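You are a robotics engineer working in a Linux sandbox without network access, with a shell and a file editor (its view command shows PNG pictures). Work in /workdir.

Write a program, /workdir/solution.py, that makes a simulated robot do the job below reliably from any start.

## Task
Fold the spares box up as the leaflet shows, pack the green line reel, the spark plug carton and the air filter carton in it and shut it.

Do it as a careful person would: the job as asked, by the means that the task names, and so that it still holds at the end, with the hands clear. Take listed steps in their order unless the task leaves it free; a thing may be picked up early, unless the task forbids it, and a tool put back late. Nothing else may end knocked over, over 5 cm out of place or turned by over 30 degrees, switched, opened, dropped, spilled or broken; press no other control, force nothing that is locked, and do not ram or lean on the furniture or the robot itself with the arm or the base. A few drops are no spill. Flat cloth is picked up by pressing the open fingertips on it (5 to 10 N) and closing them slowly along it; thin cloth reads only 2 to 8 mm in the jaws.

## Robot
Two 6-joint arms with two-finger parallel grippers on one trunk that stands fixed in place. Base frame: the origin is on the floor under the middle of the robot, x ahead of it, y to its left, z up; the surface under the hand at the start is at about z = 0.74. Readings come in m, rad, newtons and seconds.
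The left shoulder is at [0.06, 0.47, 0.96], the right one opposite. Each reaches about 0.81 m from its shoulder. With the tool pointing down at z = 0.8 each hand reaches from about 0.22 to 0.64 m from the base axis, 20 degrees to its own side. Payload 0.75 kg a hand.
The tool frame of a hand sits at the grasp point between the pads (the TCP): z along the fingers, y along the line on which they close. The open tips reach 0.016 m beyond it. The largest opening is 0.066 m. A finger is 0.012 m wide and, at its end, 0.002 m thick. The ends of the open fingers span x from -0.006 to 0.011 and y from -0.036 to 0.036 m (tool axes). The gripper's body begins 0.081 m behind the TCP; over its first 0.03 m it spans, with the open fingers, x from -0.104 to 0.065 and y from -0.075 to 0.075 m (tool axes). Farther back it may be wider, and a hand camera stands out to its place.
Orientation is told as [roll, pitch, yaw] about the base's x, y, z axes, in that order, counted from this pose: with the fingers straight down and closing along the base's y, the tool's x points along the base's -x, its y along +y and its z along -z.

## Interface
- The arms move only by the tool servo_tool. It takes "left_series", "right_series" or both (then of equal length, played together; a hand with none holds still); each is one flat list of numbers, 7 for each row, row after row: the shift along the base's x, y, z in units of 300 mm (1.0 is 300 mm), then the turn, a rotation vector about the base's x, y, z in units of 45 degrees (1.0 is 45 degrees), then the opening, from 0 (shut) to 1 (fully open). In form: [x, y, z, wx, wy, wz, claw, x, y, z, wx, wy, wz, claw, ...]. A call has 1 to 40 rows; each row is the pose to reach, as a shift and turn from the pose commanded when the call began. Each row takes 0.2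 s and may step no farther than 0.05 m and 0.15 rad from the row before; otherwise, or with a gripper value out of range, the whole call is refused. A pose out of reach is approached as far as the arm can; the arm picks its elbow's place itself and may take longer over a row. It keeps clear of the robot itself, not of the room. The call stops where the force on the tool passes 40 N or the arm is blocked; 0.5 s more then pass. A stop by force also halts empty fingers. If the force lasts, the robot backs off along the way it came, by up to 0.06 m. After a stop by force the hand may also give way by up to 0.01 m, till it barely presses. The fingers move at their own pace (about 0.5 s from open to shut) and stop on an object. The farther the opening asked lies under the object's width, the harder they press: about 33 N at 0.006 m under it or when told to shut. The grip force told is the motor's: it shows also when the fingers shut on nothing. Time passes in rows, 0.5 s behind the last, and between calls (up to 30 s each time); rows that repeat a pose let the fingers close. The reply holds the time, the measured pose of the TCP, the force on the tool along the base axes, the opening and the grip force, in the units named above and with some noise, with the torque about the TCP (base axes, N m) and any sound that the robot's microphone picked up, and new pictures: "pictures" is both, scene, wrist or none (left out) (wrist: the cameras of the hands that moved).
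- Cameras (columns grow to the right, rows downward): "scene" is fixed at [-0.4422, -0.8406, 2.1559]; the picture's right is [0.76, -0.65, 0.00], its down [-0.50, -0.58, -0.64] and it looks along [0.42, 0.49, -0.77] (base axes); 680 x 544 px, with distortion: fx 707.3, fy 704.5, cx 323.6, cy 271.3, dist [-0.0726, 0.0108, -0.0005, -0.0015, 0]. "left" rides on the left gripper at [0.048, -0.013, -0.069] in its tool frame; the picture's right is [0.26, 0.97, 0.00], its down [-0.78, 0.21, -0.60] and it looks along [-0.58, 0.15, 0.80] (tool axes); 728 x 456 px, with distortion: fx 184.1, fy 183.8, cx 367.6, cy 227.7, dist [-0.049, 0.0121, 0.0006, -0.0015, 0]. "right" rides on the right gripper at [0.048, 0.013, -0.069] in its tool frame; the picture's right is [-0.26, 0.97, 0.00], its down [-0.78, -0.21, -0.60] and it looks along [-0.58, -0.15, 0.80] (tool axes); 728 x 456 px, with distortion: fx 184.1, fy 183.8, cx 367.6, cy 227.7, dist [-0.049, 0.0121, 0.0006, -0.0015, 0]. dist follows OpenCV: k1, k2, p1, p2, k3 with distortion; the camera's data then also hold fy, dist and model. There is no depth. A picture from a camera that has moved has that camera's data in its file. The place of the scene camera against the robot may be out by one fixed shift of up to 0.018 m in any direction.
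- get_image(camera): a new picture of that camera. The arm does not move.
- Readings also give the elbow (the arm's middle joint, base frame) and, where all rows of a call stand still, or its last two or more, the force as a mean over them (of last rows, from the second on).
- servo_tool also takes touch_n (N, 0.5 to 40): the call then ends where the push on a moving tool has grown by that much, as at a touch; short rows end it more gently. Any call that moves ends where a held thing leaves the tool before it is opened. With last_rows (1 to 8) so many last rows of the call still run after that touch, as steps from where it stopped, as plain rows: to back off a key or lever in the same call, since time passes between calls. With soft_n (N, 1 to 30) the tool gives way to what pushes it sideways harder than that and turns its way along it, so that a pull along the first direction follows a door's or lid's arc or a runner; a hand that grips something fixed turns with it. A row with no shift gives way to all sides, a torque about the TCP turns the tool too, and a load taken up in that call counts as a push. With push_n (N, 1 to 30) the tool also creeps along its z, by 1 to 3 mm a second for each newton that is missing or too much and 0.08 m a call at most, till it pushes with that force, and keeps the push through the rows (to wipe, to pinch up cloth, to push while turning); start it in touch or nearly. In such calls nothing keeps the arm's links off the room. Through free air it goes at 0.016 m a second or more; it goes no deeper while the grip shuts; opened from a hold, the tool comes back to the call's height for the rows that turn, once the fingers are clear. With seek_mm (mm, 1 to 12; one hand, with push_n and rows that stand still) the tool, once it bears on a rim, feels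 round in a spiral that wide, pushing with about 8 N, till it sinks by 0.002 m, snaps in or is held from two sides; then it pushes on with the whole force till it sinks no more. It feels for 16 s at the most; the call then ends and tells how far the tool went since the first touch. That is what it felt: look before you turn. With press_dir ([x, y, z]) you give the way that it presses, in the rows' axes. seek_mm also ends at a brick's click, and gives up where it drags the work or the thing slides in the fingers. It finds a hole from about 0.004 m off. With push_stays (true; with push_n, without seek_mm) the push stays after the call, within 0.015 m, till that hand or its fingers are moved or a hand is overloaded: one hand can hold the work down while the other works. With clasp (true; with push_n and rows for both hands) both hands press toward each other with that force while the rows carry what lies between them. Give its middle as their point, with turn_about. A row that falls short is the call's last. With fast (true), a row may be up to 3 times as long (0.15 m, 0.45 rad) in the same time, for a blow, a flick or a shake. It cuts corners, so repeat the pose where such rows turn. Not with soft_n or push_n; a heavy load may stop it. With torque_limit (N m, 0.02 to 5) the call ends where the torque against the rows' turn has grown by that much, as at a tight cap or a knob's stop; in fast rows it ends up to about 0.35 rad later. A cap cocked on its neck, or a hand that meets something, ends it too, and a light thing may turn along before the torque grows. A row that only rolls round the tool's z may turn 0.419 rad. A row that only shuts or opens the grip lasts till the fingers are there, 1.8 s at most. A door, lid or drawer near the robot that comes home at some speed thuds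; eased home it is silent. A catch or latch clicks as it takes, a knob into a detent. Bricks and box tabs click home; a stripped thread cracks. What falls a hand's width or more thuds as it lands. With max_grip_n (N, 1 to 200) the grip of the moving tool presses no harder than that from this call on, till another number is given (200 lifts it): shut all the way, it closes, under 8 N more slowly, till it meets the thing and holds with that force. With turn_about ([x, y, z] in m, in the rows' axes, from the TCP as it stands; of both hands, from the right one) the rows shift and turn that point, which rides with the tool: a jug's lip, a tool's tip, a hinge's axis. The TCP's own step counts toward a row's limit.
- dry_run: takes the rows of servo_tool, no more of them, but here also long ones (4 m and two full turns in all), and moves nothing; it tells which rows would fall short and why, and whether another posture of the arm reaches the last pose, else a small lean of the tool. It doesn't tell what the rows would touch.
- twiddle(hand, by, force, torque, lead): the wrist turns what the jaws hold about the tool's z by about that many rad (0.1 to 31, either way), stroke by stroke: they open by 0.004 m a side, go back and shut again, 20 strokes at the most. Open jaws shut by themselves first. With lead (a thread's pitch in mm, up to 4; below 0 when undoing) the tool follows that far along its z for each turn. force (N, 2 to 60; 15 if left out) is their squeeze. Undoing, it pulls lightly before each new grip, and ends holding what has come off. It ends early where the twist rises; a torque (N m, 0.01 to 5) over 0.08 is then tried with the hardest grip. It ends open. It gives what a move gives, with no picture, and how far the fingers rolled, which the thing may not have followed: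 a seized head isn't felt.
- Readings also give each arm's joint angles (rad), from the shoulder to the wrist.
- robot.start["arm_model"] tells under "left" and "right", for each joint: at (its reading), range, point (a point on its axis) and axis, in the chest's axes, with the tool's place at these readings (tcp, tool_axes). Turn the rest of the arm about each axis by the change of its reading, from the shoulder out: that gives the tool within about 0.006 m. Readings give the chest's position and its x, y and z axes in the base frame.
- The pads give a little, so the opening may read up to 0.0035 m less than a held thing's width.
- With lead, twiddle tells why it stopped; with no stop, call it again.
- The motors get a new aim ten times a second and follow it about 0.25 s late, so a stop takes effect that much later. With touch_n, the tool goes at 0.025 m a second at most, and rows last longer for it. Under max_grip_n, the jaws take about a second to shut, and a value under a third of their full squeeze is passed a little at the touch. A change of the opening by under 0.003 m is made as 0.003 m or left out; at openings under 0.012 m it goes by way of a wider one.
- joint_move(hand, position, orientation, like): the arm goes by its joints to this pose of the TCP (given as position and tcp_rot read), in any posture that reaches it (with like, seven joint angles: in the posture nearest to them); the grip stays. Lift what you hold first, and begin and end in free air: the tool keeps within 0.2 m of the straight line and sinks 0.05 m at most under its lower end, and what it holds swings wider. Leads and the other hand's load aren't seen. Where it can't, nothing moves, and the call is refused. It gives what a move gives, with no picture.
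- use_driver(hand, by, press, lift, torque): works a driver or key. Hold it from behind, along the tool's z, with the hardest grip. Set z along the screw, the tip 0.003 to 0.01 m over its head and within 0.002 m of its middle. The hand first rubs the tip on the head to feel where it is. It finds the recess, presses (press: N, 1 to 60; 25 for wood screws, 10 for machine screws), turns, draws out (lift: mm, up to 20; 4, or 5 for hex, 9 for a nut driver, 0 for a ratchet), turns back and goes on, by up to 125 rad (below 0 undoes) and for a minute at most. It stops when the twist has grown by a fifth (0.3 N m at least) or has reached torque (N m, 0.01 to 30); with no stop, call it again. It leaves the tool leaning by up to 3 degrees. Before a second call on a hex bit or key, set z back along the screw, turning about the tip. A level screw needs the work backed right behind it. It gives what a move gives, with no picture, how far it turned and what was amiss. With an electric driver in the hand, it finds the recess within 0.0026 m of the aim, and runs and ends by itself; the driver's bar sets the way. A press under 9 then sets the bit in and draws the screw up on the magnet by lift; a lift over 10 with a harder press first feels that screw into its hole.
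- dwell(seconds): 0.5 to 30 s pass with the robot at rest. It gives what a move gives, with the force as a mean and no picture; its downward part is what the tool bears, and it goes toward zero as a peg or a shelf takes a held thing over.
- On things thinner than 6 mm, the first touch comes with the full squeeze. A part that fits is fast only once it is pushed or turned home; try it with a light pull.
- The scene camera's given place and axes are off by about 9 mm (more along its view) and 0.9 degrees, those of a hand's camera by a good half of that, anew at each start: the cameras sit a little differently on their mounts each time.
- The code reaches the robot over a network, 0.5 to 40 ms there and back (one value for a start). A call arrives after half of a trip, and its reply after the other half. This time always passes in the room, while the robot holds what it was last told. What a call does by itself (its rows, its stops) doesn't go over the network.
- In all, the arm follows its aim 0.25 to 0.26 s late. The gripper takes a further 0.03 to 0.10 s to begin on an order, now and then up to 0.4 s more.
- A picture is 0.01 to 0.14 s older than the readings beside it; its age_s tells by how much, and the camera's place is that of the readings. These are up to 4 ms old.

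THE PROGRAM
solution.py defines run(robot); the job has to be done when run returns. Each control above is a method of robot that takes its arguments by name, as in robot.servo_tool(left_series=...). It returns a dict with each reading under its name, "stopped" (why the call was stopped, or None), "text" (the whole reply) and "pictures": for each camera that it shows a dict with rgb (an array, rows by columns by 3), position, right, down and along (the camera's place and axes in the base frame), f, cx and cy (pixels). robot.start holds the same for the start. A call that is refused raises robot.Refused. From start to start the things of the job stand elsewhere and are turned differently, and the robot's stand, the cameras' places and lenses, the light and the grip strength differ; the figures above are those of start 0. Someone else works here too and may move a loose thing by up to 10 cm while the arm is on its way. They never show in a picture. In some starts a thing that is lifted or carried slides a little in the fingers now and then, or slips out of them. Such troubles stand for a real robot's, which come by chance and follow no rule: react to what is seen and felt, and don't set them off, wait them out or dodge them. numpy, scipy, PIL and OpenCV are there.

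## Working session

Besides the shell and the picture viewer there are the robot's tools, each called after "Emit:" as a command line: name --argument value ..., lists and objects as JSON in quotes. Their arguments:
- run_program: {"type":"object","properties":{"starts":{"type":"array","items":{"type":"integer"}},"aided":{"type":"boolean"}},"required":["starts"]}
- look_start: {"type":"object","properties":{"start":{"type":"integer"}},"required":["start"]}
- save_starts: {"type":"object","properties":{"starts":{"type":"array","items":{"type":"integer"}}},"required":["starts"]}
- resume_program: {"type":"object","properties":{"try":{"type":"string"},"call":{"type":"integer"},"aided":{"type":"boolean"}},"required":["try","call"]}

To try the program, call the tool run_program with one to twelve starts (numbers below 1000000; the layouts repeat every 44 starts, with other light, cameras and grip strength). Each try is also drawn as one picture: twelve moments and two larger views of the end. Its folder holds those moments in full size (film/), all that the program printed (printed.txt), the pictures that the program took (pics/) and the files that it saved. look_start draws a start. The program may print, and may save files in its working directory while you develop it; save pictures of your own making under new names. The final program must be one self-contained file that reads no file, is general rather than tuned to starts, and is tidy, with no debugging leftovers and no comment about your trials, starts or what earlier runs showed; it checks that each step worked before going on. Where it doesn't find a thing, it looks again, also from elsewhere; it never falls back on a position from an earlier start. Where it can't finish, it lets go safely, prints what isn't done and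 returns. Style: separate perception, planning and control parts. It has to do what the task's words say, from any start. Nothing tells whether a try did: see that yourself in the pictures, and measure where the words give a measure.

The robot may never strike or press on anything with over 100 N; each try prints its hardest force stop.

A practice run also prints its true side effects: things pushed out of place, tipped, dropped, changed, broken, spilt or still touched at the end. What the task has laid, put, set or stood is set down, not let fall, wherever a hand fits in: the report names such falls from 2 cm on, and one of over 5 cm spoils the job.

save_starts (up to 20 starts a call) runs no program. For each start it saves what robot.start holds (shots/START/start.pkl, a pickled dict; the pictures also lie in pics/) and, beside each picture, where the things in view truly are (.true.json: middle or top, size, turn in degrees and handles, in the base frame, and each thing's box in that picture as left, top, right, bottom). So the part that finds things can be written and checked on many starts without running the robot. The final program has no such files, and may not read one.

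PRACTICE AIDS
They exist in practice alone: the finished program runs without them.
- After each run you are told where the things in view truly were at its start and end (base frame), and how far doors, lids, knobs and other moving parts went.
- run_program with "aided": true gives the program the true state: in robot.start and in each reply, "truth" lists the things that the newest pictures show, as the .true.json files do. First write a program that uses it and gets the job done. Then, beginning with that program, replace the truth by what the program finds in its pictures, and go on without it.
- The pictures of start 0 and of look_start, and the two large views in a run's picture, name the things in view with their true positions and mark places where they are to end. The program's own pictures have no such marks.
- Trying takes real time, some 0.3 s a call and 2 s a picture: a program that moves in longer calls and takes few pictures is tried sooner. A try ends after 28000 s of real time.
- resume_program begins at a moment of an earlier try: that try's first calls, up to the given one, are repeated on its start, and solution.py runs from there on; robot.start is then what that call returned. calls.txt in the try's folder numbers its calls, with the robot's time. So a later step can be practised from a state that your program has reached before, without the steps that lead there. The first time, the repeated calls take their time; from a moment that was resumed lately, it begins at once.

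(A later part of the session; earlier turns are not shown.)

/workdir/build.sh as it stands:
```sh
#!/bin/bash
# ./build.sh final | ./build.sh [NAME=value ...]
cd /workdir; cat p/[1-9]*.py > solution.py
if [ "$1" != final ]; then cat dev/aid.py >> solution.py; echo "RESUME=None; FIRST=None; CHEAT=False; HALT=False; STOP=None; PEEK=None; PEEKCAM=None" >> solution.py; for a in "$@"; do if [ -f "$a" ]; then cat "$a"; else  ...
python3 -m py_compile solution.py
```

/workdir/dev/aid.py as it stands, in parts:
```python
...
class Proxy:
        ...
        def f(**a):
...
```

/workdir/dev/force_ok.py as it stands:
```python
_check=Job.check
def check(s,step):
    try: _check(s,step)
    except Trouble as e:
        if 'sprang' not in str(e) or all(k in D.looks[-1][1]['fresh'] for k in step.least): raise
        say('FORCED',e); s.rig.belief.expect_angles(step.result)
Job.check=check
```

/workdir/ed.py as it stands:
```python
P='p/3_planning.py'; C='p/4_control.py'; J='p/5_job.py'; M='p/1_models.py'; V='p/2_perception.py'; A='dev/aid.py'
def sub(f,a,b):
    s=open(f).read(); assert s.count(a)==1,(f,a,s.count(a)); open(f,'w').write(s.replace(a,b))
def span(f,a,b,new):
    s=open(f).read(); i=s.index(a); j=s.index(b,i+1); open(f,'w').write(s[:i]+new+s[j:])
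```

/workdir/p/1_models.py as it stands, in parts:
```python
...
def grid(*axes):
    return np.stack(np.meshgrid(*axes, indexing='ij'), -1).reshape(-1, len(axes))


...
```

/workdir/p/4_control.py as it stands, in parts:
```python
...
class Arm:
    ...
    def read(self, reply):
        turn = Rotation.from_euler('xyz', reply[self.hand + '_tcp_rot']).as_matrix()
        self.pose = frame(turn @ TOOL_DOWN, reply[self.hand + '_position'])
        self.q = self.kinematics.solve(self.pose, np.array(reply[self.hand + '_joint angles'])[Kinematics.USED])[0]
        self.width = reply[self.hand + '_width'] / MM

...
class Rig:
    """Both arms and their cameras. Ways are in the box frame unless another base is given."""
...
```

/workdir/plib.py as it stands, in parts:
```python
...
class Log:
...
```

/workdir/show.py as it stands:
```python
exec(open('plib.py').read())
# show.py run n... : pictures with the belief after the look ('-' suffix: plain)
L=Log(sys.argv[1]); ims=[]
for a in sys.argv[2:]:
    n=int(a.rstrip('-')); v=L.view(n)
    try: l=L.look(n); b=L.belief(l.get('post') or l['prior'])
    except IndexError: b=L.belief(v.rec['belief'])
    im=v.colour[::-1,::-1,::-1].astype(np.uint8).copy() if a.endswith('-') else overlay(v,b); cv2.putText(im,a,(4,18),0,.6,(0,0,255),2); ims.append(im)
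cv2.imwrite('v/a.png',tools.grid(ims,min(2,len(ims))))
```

Emit:
resume_program --try "066_start8" --call 116 --aided true

```text
start 8: the program ran to its end; ended at 397 s after 129 calls; force stops 0; side effects: none; picture: runs/068_start8/film.png
truly, at the start (base frame, m): spares box middle [0.425, -0.163, 0.741], turned -169.0 degrees; green line reel middle [0.348, 0.196, 0.749], turned -109.0 degrees; spares box inside top [0.425, -0.165, 0.743], turned -169.0 degrees; spark plug carton middle [0.446, 0.175, 0.749], turned -116.0 degrees; air filter carton middle [0.539, 0.202, 0.748], turned -74.0 degrees; spares box inner wall middle [0.397, -0.02, 0.741], turned to 0.0 degrees (shut 90.0, open 0.0); spares box right side middle [0.323, -0.183, 0.741], turned to 0.0 degrees (shut 90.0, open 0.0); spares box right front ear middle [0.304, -0.088, 0.741], turned to -0.0 degrees (shut 90.0, open 0.0); spares box wall top middle [0.402, -0.045, 0.741], turned to -0.0 degrees (shut 90.0, open 0.0); spares box front wall middle [0.407, -0.071, 0.741], turned to -0.0 degrees (shut 90.0, open 0.0); spares box right back ear middle [0.341, -0.275, 0.741], turned to 0.0 degrees (shut 90.0, open 0.0); spares box left front ear middle [0.509, -0.048, 0.741], turned to -0.0 degrees (shut 90.0, open 0.0); spares box back wall middle [0.443, -0.256, 0.741], turned to -0.0 degrees (shut 90.0, open 0.0); spares box left side middle [0.527, -0.143, 0.741], turned to 0.0 degrees (shut 90.0, open 0.0); spares box right lid wing middle [0.369, -0.364, 0.741], turned to 0.0 degrees (shut 90.0, open 0.0); spares box left back ear middle [0.545, -0.235, 0.741], turned to 0.0 degrees (shut 90.0, open 0.0)
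truly, at the end (base frame, m): spares box middle [0.369, -0.015, 0.742], turned 178.0 degrees; green line reel middle [0.314, 0.248, 0.749], turned -109.0 degrees; spares box inside top [0.369, -0.016, 0.743], turned 178.0 degrees; spark plug carton middle [0.38, 0.345, 0.749], turned -116.0 degrees; air filter carton middle [0.399, 0.257, 0.748], turned -75.0 degrees; spares box inner wall middle [0.373, 0.093, 0.804], turned to 25.6 degrees (shut 90.0, open 0.0); spares box wall top middle [0.372, 0.087, 0.779], turned to 3.6 degrees (shut 90.0, open 0.0); spares box lid middle [0.364, -0.198, 0.742], turned to 0.0 degrees (shut 90.0, open 0.0); spares box front wall middle [0.372, 0.071, 0.759], turned to 50.9 degrees (shut 90.0, open 0.0); spares box lid flap middle [0.361, -0.282, 0.742], turned to 0.0 degrees (shut 90.0, open 0.0); spares box left front ear middle [0.43, 0.057, 0.769], turned to 80.0 degrees (shut 90.0, open 0.0); spares box right front ear middle [0.315, 0.057, 0.768], turned to 87.2 degrees (shut 90.0, open 0.0); spares box left lid wing middle [0.458, -0.203, 0.742], turned to 0.1 degrees (shut 90.0, open 0.0); spares box right lid wing middle [0.27, -0.198, 0.742], turned to 0.1 degrees (shut 90.0, open 0.0); spares box left back ear middle [0.454, -0.111, 0.763], turned to -3.3 degrees (shut 90.0, open 0.0); spares box back wall middle [0.366, -0.109, 0.742], turned to -0.1 degrees (shut 90.0, open 0.0)
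truly, parts that move: spares box inner wall turns from 90 (shut) to 0 (open) degrees: 0 at the start, 0 to 72 on the way, 25.6 at the end; spares box right side turns from 90 (shut) to 0 (open) degrees: 0 at the start, 0 to 145.6 on the way, 80.9 at the end; spares box right front ear turns from 90 (shut) to 0 (open) degrees: -0 at the start, -26.6 to 151.4 on the way, 87.2 at the end; spares box wall top turns from 90 (shut) to 0 (open) degrees: -0 at the start, -2.2 to 17.9 on the way, 3.6 at the end; spares box front wall turns from 90 (shut) to 0 (open) degrees: -0 at the start, -0 to 89.9 on the way, 50.9 at the end; spares box right back ear turns from 90 (shut) to 0 (open) degrees: 0 at the start, -26.5 to 0 on the way, -10.3 at the end; spares box left front ear turns from 90 (shut) to 0 (open) degrees: -0 at the start, -3.3 to 149.9 on the way, 80 at the end; spares box back wall turns from 90 (shut) to 0 (open) degrees: -0 at the start, -0.6 to 0.9 on the way, -0.1 at the end
resumed ('folding the near side', 0) 172.8 172.9
144 near side@116 50s 0.393 -0.039 -5 NS=84 NFE=-10 NBE=-10
160 drag to 0.360 -0.000 2 err [16. -8. -2.]
180 far front ear@144 59s 0.374 -0.006 -1 FFE=86
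200 near front ear@180 39s 0.374 -0.005 0 NFE=87
227 off [2. 0. 1.] inner 119/12 top 60/-2
245 off [-0. -2.  1.] FFE 88/80
245 TROUBLE folding the front 0 the front sprang back fold:1685>check:1940>check:1691
245 front@200 74s 0.369 -0.015 -2 inner=26 top=4 NS=81 front=51 FFE=80 FS=79
245 END t=396 pics=25
```

```bash
cd /workdir; sed -n '/== folding the front 0/,$p' runs/068_start8/dev.txt | cut -c1-190 | grep -v -E "rest|press:"; sed -n '/== folding the far front/,/drag to/p' runs/068_start8/dev.txt | cut -c1-190 | grep -E "drag:"
```

```text
 200  322.5 == folding the front 0
 201  327.7 servo arrive:1453 r n15 w60.0 F[-2. -2.  2.] tip[  0. -49.  81.] 
 202  327.7 look r (0.374, -0.005, 0.0, 0) err [ 0.4 -0.7  0.5] 
 207  334.5 servo roll_front:1739>flick:1696>arrive:1453 l n4 w65.9 F[2. 0. 1.] tip[ -2. 134.  73.] 
 208  334.5 look l (0.375, -0.004, -1.0, 0) err [ 1.5 -0.7  1.2] 
 209  335.6 servo roll_front:1739>flick:1703>settle:1394 l n2 w65.9 F[0. 0. 2.] tip[  0. 138.  16.] 
 210  336.3 servo roll_front:1739>flick:1703>settle:1400 l n1 w65.9 F[0. 0. 2.] tip[ -0. 137.  14.] 
 211  337.6 servo roll_front:1739>flick:1704 l n4 w65.9 F[-7.  8. 11.] tip[ -0. 138.   6.] 
 212  340.2 servo roll_front:1739>flick:1706 l n10 w66.1 F[ 0. 15.  0.] tip[  1. 132.   6.] r n10 w59.9 F[ 0. -9. 17.] tip[ -0. -49.   4.] 
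 213  344.0 servo roll_front:1739>flick:1709 l n16 w65.9 F[1. 7. 2.] tip[-2. 88. 57.] 
 214  345.9 servo roll_front:1739>flick:1710 l n7 w65.9 F[ 0.  1. -2.] tip[  1. 133.  71.] r n7 w59.7 F[ 4.  6. 20.] tip[ -1. -49.   4.] 
 215  346.6 servo roll_front:1739>flick:1712>arrive:1453 l n1 w65.9 F[ 0. -1. -2.] tip[  1. 133.  71.] 
 216  346.6 look l (0.375, -0.004, 0.0, 0) err [ 1.2 -2.   0.6] front 1/1 top 6/5 inner 30/34
 217  348.8 servo roll_front:1741>arrive:1453 l n6 w0.0 F[-4.  2.  2.] tip[ 41. 168.  50.] 
 218  348.8 look l (0.374, -0.004, 0.0, 0) err [ 2.5 -2.   0.7] inner 30/34
 219  350.0 servo roll_front:1742>settle:1394 l n2 w0.0 F[-4.  2.  1.] tip[ 40. 162.  17.] 
 220  350.7 servo roll_front:1742>settle:1400 l n1 w0.0 F[-4.  2.  2.] tip[ 40. 162.  16.] 
 221  359.8 servo roll_front:1743 l n40 w34.6 F[-4.  6.  2.] tip[43. 69. 17.] 
 222  361.0 servo roll_front:1743 l n1 w24.3 F[-3.  5.  4.] tip[44. 69. 15.] 
 223  364.6 servo roll_front:1745 l n13 w5.1 F[-2.  1.  7.] tip[42. 69. 14.] 
 224  365.5 servo roll_front:1746>set_fingers:1405 l n2 w5.5 F[-2.  4.  8.] tip[42. 69. 14.] 
 225  367.6 servo roll_front:1748>let_go:1429 r n8 w60.0 F[-1. -0. -2.] tip[ -2. -50.  92.] 
 226  369.8 servo roll_front:1749>arrive:1453 r n7 w50.0 F[-3. -7.  0.] tip[-54.  64.  82.] 
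 227  369.8 look r (0.374, -0.005, 0.0, 0) err [1.9 0.  0.6] top 60/-2 inner 119/12
 227  369.8 off [2. 0. 1.] inner 119/12 top 60/-2
 228  371.2 servo roll_front:1750>settle:1394 r n1 w0.0 F[ 1. -2.  2.] tip[-55.  66.  55.] 
 229  371.9 servo roll_front:1750>settle:1400 r n1 w0.0 F[ 3.  4. -0.] tip[-56.  65.  54.] 
 230  372.6 servo roll_front:1750>settle:1400 r n1 w0.0 F[ 2.  2. -2.] tip[-55.  64.  52.] 
 231  374.8 servo roll_front:1753 r n8 w0.0 F[-3. -5.  3.] tip[-57.  55.  32.] 
 232  376.5 servo roll_front:1753 r n6 w0.0 F[-0.  0.  1.] tip[-59.  48.  21.] 
 233  378.2 servo roll_front:1753 r n6 w0.0 F[-0.  1.  1.] tip[-63.  40.   7.] 
 234  379.7 servo roll_front:1753 r n5 w0.0 F[-0.  2.  6.] tip[-64.  38.   4.] 
 235  381.3 servo roll_front:1753 r n5 w0.0 F[ 0.  4. 11.] tip[-65.  38.   3.] 
 236  382.8 servo roll_front:1753 r n5 w0.0 F[ 1.  4. 13.] tip[-65.  38.   3.] 
 237  385.1 servo roll_front:1756 r n9 w0.0 F[ 0. -2. -3.] tip[-55.  64.  85.] 
 239  392.0 servo roll_front:1758>set_fingers:1405 l n3 w29.6 F[ 3. -4. -0.] tip[40. 68. 13.] 
 240  393.5 servo roll_front:1759>lift:1437 l n5 w29.8 F[ 0.  0. -2.] tip[35. 75. 62.] 
 241  394.2 joint roll_front:1759>lift:1439>jump:1414 l n0 w29.8 F[-4.  3. -1.] tip[35. 75. 63.] 
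 245  396.6 look lr (0.369, -0.015, -2.0, 0) err [-0.1 -2.1  1.2] front 50/51 top 8/4 inner 24/26 FFE 88/80
 245  396.6 off [-0. -2.  1.] FFE 88/80
 245  396.6 TROUBLE folding the front 0 the front sprang back fold:1685>check:1940>check:1691
 245  396.6 front@200 74s 0.369 -0.015 -2 inner=26 top=4 NS=81 front=51 FFE=80 FS=79
 245  396.6 END t=396 pics=25
 145  229.8 servo drag:1895>drag:1643>arrive:1453 l n5 w40.5 F[ 2. -2.  2.] tip[ -0. 140.  77.] 
 147  231.6 servo drag:1895>drag:1643>arrive:1453 r n5 w39.5 F[ 1. -0.  1.] tip[  -1. -164.   77.] 
 149  232.9 servo drag:1895>drag:1645 l n3 w0.0 F[ 0. -0.  2.] tip[ -1. 140.  13.] r n3 w0.0 F[1. 1. 2.] tip[  -0. -164.   13.] 
 150  234.0 servo drag:1895>drag:1646 l n3 w0.0 F[-1.  1.  3.] tip[ -1. 139.   2.] r n3 w0.0 F[-2. -2.  9.] tip[  -0. -164.    4.] 
 151  235.1 servo drag:1895>drag:1649 l n3 w0.0 F[2. 0. 9.] tip[ -1. 140.   2.] r n3 w0.0 F[-2. -1. 17.] tip[  -0. -165.    4.] 
 152  237.3 servo drag:1895>drag:1650 l n8 w0.0 F[ 4. -3.  2.] tip[-51. 178.   2.] r n8 w0.0 F[-0. -9. 17.] tip[  -7. -136.    4.] 
 153  238.4 servo drag:1895>drag:1658 l n3 w0.0 F[4. 1. 4.] tip[-52. 180.   1.] r n3 w0.0 F[ 6. -4.  7.] tip[ -19. -129.    4.] 
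 154  239.1 servo drag:1895>drag:1658 l n1 w0.0 F[-2.  8. 11.] tip[-52. 180.   1.] r n1 w0.0 F[ 2. -6.  8.] tip[ -24. -124.    4.] 
 155  239.8 servo drag:1895>drag:1658 l n1 w0.0 F[-5. 12. 16.] tip[-52. 180.   1.] r n1 w0.0 F[-2. -7. 11.] tip[ -24. -123.    4.] 
 156  241.2 servo drag:1895>drag:1660 l n4 w0.0 F[-0.  0. -2.] tip[-51. 175.  77.] r n4 w0.0 F[-0. -0. -2.] tip[ -17. -128.   74.] 
 157  242.5 servo drag:1895>drag:1662>rest:1447 l n4 w65.9 F[-0. -1. -2.] tip[ -4. 169. 168.] 
 158  243.8 servo drag:1895>drag:1662>rest:1447 r n4 w65.9 F[-0.  1. -2.] tip[ -15. -221.  166.] 
```

```bash
cd /workdir; python3 - <<'E'
exec(open('plib.py').read())
L=Log('068'); print([(n,r['hand'][0]) for n,r in L.pics.items() if n>195])
E
grep -E "tips|box" runs/053_start8/printed.txt | cut -c1-170 | head -14; grep -E "tips|box" runs/049_start8/printed.txt | cut -c1-170 | head -24
```

```text
[(199, 'l'), (200, 'r'), (202, 'r'), (208, 'l'), (216, 'l'), (218, 'l'), (227, 'r'), (244, 'l'), (245, 'r')]
10 anchor r tips [ 33.4 -45.3   6. ] [-26.8 -45.1   5.1] err [3.  4.3 5.7] F [ 0.2 -3.4 17.3]
13  l tips [40.2 73.6 13.1] [40.3 51.2 23.9] err [ 1.9 -2.   3.3] F [-4.   2.4  6.5]
   13  box [0.373, 0.032, 0.741] 172.0 0 inner=117 top=33 front=90 front ear-=90 front ear+=90 side-=86 side+=86 wing+=101 wing-=101
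14  l tips [42.1 70.3 16.4] [42.1 62.1 16.6] err [ 5.8 -6.8 10.3] F [ 0.1  0.3 10. ]
   14 w 8.2 box [0.373, 0.032, 0.741] 172.0 0 inner=120 top=59 front=91 side-=88 side+=88
23  r tips [-53.1  64.5  51.9]  err [ 1.9  7.6 22.9] F [1.  4.4 9.3]
   23 F10 box [0.372, 0.033, 0.742] 172.0 0 inner=119 top=61
24  r tips [-52.7  64.4  51.9]  err [ 4.5 14.1 37.8] F [ 0.8  5.  14.9]
   24 F18 box [0.372, 0.033, 0.742] 172.0 0 
25  r tips [-52.8  63.8  49.9]  err [ 5.8 21.4 51.1] F [ 1.6  2.5 19.2]
   25 F26 box [0.372, 0.033, 0.742] 172.0 0 inner=101 top=80
26  r tips [-52.5  64.1  49.6]  err [ 7.1 28.1 62.4] F [-0.1  3.7 28.2]
   26 F32 box [0.372, 0.033, 0.742] 172.0 0 inner=100 top=81
27  r tips [-52.1  65.   48.6]  err [ 8.6 35.3 73.2] F [ 0.5  2.5 33.8]
12 anchor r tips [ 32.9 -41.4   4.2] [-27.7 -40.4   3.3] err [2.3 3.5 4.1] F [ 0.1 -3.1 19. ]
   14 edge 165.0 1.3 box [0.371, 0.028, 0.741] 172.0 0 
19 pre l tips [  2.2 163.2   1.8] [ 4.6 98.6 14.4] err [13.9 27.2 -2.2] F [-2.9 14.8  5. ]
   20 top box [0.371, 0.028, 0.741] 172.0 0 top=3 inner=27
   22 edge 159.5 21.0 box [0.371, 0.028, 0.741] 172.0 0 
27  l tips [ 3.1 77.  71.8]  err [ 3.   6.4 -0.2] F [-2.8  5.3  2.7]
   27 up box [0.371, 0.029, 0.741] 172.0 0 front=54 top=16 inner=59
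28  l tips [ 2.1 84.5 51.4] [ 2.7 44.5 64.9] err [2.4 2.8 1.3] F [0.6 0.2 5. ]
   28  box [0.371, 0.029, 0.741] 172.0 0 front ear-=88 front=79 inner=65 front ear+=87
29  l tips [ 2.4 82.  28.8] [ 2.8 35.5 41.8] err [2.5 0.7 2.1] F [-2.4  2.5  4.7]
   29  box [0.371, 0.029, 0.741] 172.0 0 front ear-=89 front=86 inner=95 front ear+=89
30  l tips [ 3.  69.5 26. ] [ 3.1 42.  28.5] err [ 2.9 -6.4 10.2] F [-2.2  2.  11.4]
   30  box [0.371, 0.029, 0.741] 172.0 0 front ear-=91 side+=84 front=90 top=21 inner=116 front ear+=90
31  l tips [ 3.4 69.1 25.8] [ 3.4 47.2 26.5] err [ 3.1 -8.4 13.2] F [ 0.4 -2.8 14.6]
   31  box [0.371, 0.029, 0.741] 172.0 0 front ear-=90 side+=85 side-=85 top=29 inner=119 front ear+=90
32  l tips [ 3.4 69.  22.4] [ 3.4 55.1 22.7] err [ 3.2 -4.6  9.6] F [-0.7  0.1 12.6]
   32 squeezed box [0.371, 0.029, 0.741] 172.0 0 side+=87 side-=87 front=90 top=41 inner=124
   33 set box [0.371, 0.029, 0.741] 172.0 0 front ear-=86 side+=84 side-=85 front=50 top=19 inner=69 front ear+=84
```

```bash
cd /workdir; python3 show.py 068 216 218 227- 245
```

```text
(no output)
```

View /workdir/v/a.png

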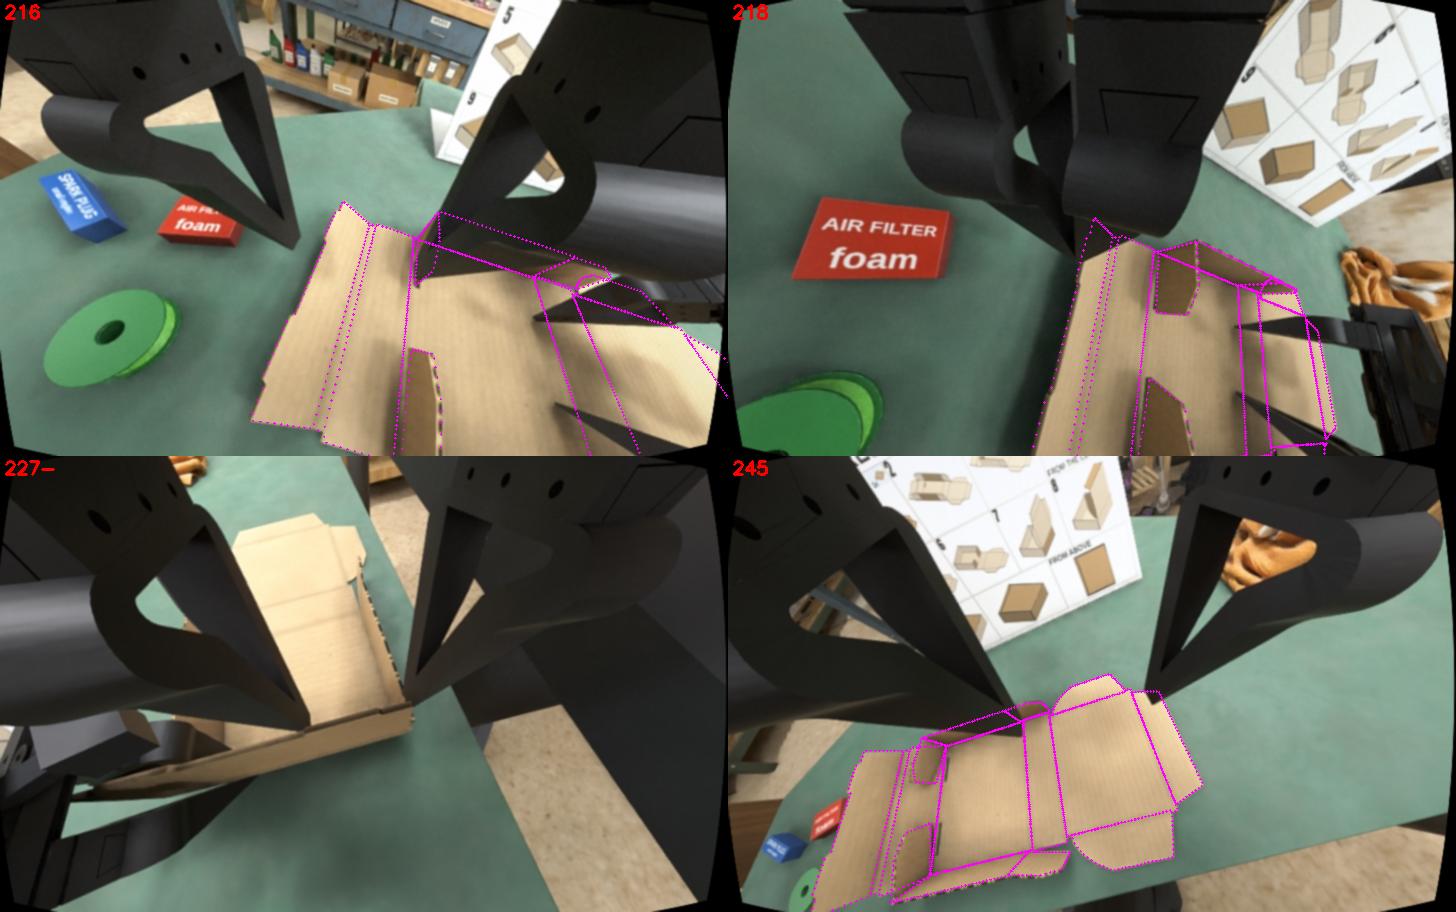

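```bash
cd /workdir; cat > dev/split.py <<'E'
_move=Rig.move
def move(s,ways,*a,**k):
    src=[f.name for f in traceback.extract_stack()]
    if SPLIT[0]==src[-2] and len(ways)==1 and len(*ways.values())>SPLIT[1]:
        (h,W),=ways.items()
        for i in range(0,len(W),SPLIT[1]): piece(s,{h:W[i:i+SPLIT[1]]},*a,**k)
    else: _move(s,ways,*a,**k)
def piece(s,*a,**k): _move(s,*a,**k)
Rig.move=move
E
./build.sh CHEAT=True HALT=True "RESUME='068_start8'" dev/force_ok.py dev/split.py "SPLIT=('roll_front',2)" "PEEK='piece'" "PEEKCAM=['right']" "Rig.let_go=lambda *a: exit()"
```

```text
(no output)
```

Emit:
resume_program --try "068_start8" --call 200 --aided true

```text
start 8: the program ran to its end; ended at 370 s after 48 calls; force stops 0; side effects: spares box is still touched; spares box left front ear is still touched; picture: runs/069_start8/film.png
truly, at the start (base frame, m): spares box middle [0.425, -0.163, 0.741], turned -169.0 degrees; green line reel middle [0.348, 0.196, 0.749], turned -109.0 degrees; spares box inside top [0.425, -0.165, 0.743], turned -169.0 degrees; spark plug carton middle [0.446, 0.175, 0.749], turned -116.0 degrees; air filter carton middle [0.539, 0.202, 0.748], turned -74.0 degrees; spares box inner wall middle [0.397, -0.02, 0.741], turned to 0.0 degrees (shut 90.0, open 0.0); spares box right side middle [0.323, -0.183, 0.741], turned to 0.0 degrees (shut 90.0, open 0.0); spares box right front ear middle [0.304, -0.088, 0.741], turned to -0.0 degrees (shut 90.0, open 0.0); spares box wall top middle [0.402, -0.045, 0.741], turned to -0.0 degrees (shut 90.0, open 0.0); spares box front wall middle [0.407, -0.071, 0.741], turned to -0.0 degrees (shut 90.0, open 0.0); spares box right back ear middle [0.341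, -0.275, 0.741], turned to 0.0 degrees (shut 90.0, open 0.0); spares box left front ear middle [0.509, -0.048, 0.741], turned to -0.0 degrees (shut 90.0, open 0.0); spares box back wall middle [0.443, -0.256, 0.741], turned to -0.0 degrees (shut 90.0, open 0.0); spares box left side middle [0.527, -0.143, 0.741], turned to 0.0 degrees (shut 90.0, open 0.0); spares box right lid wing middle [0.369, -0.364, 0.741], turned to 0.0 degrees (shut 90.0, open 0.0); spares box left back ear middle [0.545, -0.235, 0.741], turned to 0.0 degrees (shut 90.0, open 0.0)
truly, at the end (base frame, m): spares box middle [0.376, -0.008, 0.741], turned 179.0 degrees; green line reel middle [0.314, 0.248, 0.749], turned -109.0 degrees; spares box inside top [0.376, -0.01, 0.743], turned 179.0 degrees; spark plug carton middle [0.38, 0.345, 0.749], turned -116.0 degrees; air filter carton middle [0.399, 0.257, 0.748], turned -75.0 degrees; spares box left front ear middle [0.431, 0.058, 0.764], turned to 91.5 degrees (shut 90.0, open 0.0); spares box back wall middle [0.374, -0.103, 0.742], turned to 0.1 degrees (shut 90.0, open 0.0); spares box front wall middle [0.378, 0.085, 0.748], turned to 15.8 degrees (shut 90.0, open 0.0); spares box inner wall middle [0.379, 0.106, 0.777], turned to 86.4 degrees (shut 90.0, open 0.0); spares box wall top middle [0.379, 0.11, 0.755], turned to 4.7 degrees (shut 90.0, open 0.0); spares box left side middle [0.457, -0.011, 0.764], turned to 90.3 degrees (shut 90.0, open 0.0); spares box left back ear middle [0.457, -0.104, 0.764], turned to -3.3 degrees (shut 90.0, open 0.0); spares box right back ear middle [0.285, -0.099, 0.763], turned to -10.3 degrees (shut 90.0, open 0.0); spares box right front ear middle [0.322, 0.062, 0.767], turned to 87.3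 degrees (shut 90.0, open 0.0); spares box right side middle [0.292, -0.006, 0.764], turned to 84.3 degrees (shut 90.0, open 0.0); spares box lid middle [0.371, -0.192, 0.742], turned to -0.1 degrees (shut 90.0, open 0.0)
truly, parts that move: spares box inner wall turns from 90 (shut) to 0 (open) degrees: 0 at the start, 0 to 154.6 on the way, 86.4 at the end; spares box right side turns from 90 (shut) to 0 (open) degrees: 0 at the start, 0 to 145.6 on the way, 84.3 at the end; spares box right front ear turns from 90 (shut) to 0 (open) degrees: -0 at the start, -26.6 to 151.4 on the way, 87.3 at the end; spares box wall top turns from 90 (shut) to 0 (open) degrees: -0 at the start, -0.1 to 15.7 on the way, 4.7 at the end; spares box front wall turns from 90 (shut) to 0 (open) degrees: -0 at the start, -0 to 41.8 on the way, 15.8 at the end; spares box right back ear turns from 90 (shut) to 0 (open) degrees: 0 at the start, -26.5 to 0 on the way, -10.3 at the end; spares box left front ear turns from 90 (shut) to 0 (open) degrees: -0 at the start, -3.3 to 149.9 on the way, 91.5 at the end; spares box back wall turns from 90 (shut) to 0 (open) degrees: -0 at the start, -0 to 0.1 on the way, 0.1 at the end
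resumed ('folding the front', 0) 322.5 322.6
216 off [ 2. -3.  1.] inner 28/34
248 front@200 47s 0.376 -0.008 -1 inner=86 top=5 front=16 FFE=92 FS=90
248 END t=370 pics=17
```

```bash
cd /workdir; grep -E "piece|peek|look" runs/069_start8/dev.txt | cut -c1-150; cat > peeks.py <<'E'
import sys,cv2,glob,tools
run=sorted(glob.glob('runs/%s*'%sys.argv[1]))[0]; F=sorted(glob.glob(run+'/peek*.jpg')); ns=list(map(int,sys.argv[2:])); ims=[]
for f in F:
    n=int(f.split('peek')[1][:3])
    if not ns or n in ns: im=cv2.imread(f); cv2.putText(im,str(n),(4,28),0,1,(0,0,255),2); ims.append(im)
cv2.imwrite('v/a.png',tools.grid(ims,min(len(ims),2 if len(ims)<5 else 3 if len(ims)<10 else 4),1 if len(ims)<5 else .66 if len(ims)<10 else .5))
E
python3 peeks.py 069
```

```text
 202  326.8 look r (0.374, -0.005, 0.0, 0) err [ 0.5 -0.8  0.5] 
 208  333.5 look l (0.375, -0.004, 0.0, 0) err [ 1.  -0.9  0.4] 
 216  345.6 look l (0.374, -0.004, 0.0, 0) err [ 2.  -3.1  1. ] front 1/1 top 6/2 inner 28/34
 218  347.8 look l (0.374, -0.005, 0.0, 0) err [ 2.  -2.4  1.1] top 6/2
 222  351.7 servo roll_front:1743>piece:1952 l n4 w0.0 F[-7. 17.  8.] tip[ 48. 161.  18.] 
 223  351.7    peek (0.375, -0.007, -1.0, 0) 
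 224  352.8 servo roll_front:1743>piece:1952 l n3 w0.0 F[ 1.  3. -1.] tip[ 43. 140.  35.] 
 225  352.8    peek (0.376, -0.007, -1.0, 0) 
 226  354.2 servo roll_front:1743>piece:1952 l n4 w0.0 F[ 1.  4. -3.] tip[ 40. 124.  49.] 
 227  354.2    peek (0.376, -0.008, -1.0, 0) 
 228  355.5 servo roll_front:1743>piece:1952 l n4 w0.0 F[-4.  6.  1.] tip[ 40. 104.  62.] 
 229  355.5    peek (0.375, -0.008, -1.0, 0) 
 230  356.9 servo roll_front:1743>piece:1952 l n4 w0.0 F[-4.  6.  3.] tip[39. 81. 68.] 
 231  356.9    peek (0.375, -0.008, -1.0, 0) 
 232  358.8 servo roll_front:1743>piece:1952 l n7 w60.4 F[ 6. -1. -1.] tip[38. 93. 52.] 
 233  358.8    peek (0.375, -0.008, -1.0, 0) 
 234  360.1 servo roll_front:1743>piece:1952 l n4 w61.0 F[-9. 13.  7.] tip[42. 85. 47.] 
 235  360.1    peek (0.376, -0.008, -1.0, 0) 
 236  361.7 servo roll_front:1743>piece:1952 l n5 w39.0 F[-3.  4.  4.] tip[41. 58. 41.] 
 237  361.7    peek (0.376, -0.008, -2.0, 0) 
 238  363.5 servo roll_front:1743>piece:1952 l n4 w32.9 F[-2.  4.  4.] tip[39. 56. 24.] 
 239  363.5    peek (0.376, -0.008, -2.0, 0) 
 240  364.7 servo roll_front:1743>piece:1952 l n1 w25.5 F[-0.  2.  5.] tip[38. 56. 20.] 
 241  364.7    peek (0.376, -0.008, -2.0, 0) 
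 242  365.7 servo roll_front:1745>piece:1952 l n2 w12.3 F[ 9. -7.  1.] tip[37. 58. 19.] 
 243  365.7    peek (0.376, -0.008, -1.0, 0) 
 244  368.0 servo roll_front:1745>piece:1952 l n9 w2.7 F[-4.  3. 10.] tip[34. 62. 15.] 
 245  368.0    peek (0.376, -0.008, -1.0, 0) 
 246  369.0 servo roll_front:1745>piece:1952 l n2 w1.9 F[-4.  4.  8.] tip[33. 63. 13.] 
 247  369.0    peek (0.376, -0.008, -1.0, 0) 
```

```bash
cd /workdir && ls && wc -l p/*.py && cat build.sh
```

```text
__pycache__
build.sh
dev
ed.py
film.py
lib.py
mk.sh
p
peeks.py
pics
plib.py
rect.py
runs
shots
show.py
solution.py
src
start0
summ.py
t1.py
t10.py
t11.py
t12.py
t13.py
t14.py
t15.py
t16.py
t17.py
t18.py
t19.py
t2.py
t20.py
t21.py
t22.py
t3.py
t4.py
t5.py
t6.py
t7.py
t8.py
t9.py
tools.py
tri.py
v
x
  274 p/1_models.py
  454 p/2_perception.py
  518 p/3_planning.py
  213 p/4_control.py
  361 p/5_job.py
 1820 total
#!/bin/bash
# ./build.sh final | ./build.sh [NAME=value ...]
cd /workdir; cat p/[1-9]*.py > solution.py
if [ "$1" != final ]; then cat dev/aid.py >> solution.py; echo "RESUME=None; FIRST=None; CHEAT=False; HALT=False; STOP=None; PEEK=None; PEEKCAM=None" >> solution.py; for a in "$@"; do if [ -f "$a" ]; then cat "$a"; else echo "$a"; fi >> solution.py; done; fi
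python3 -m py_compile solution.py
```

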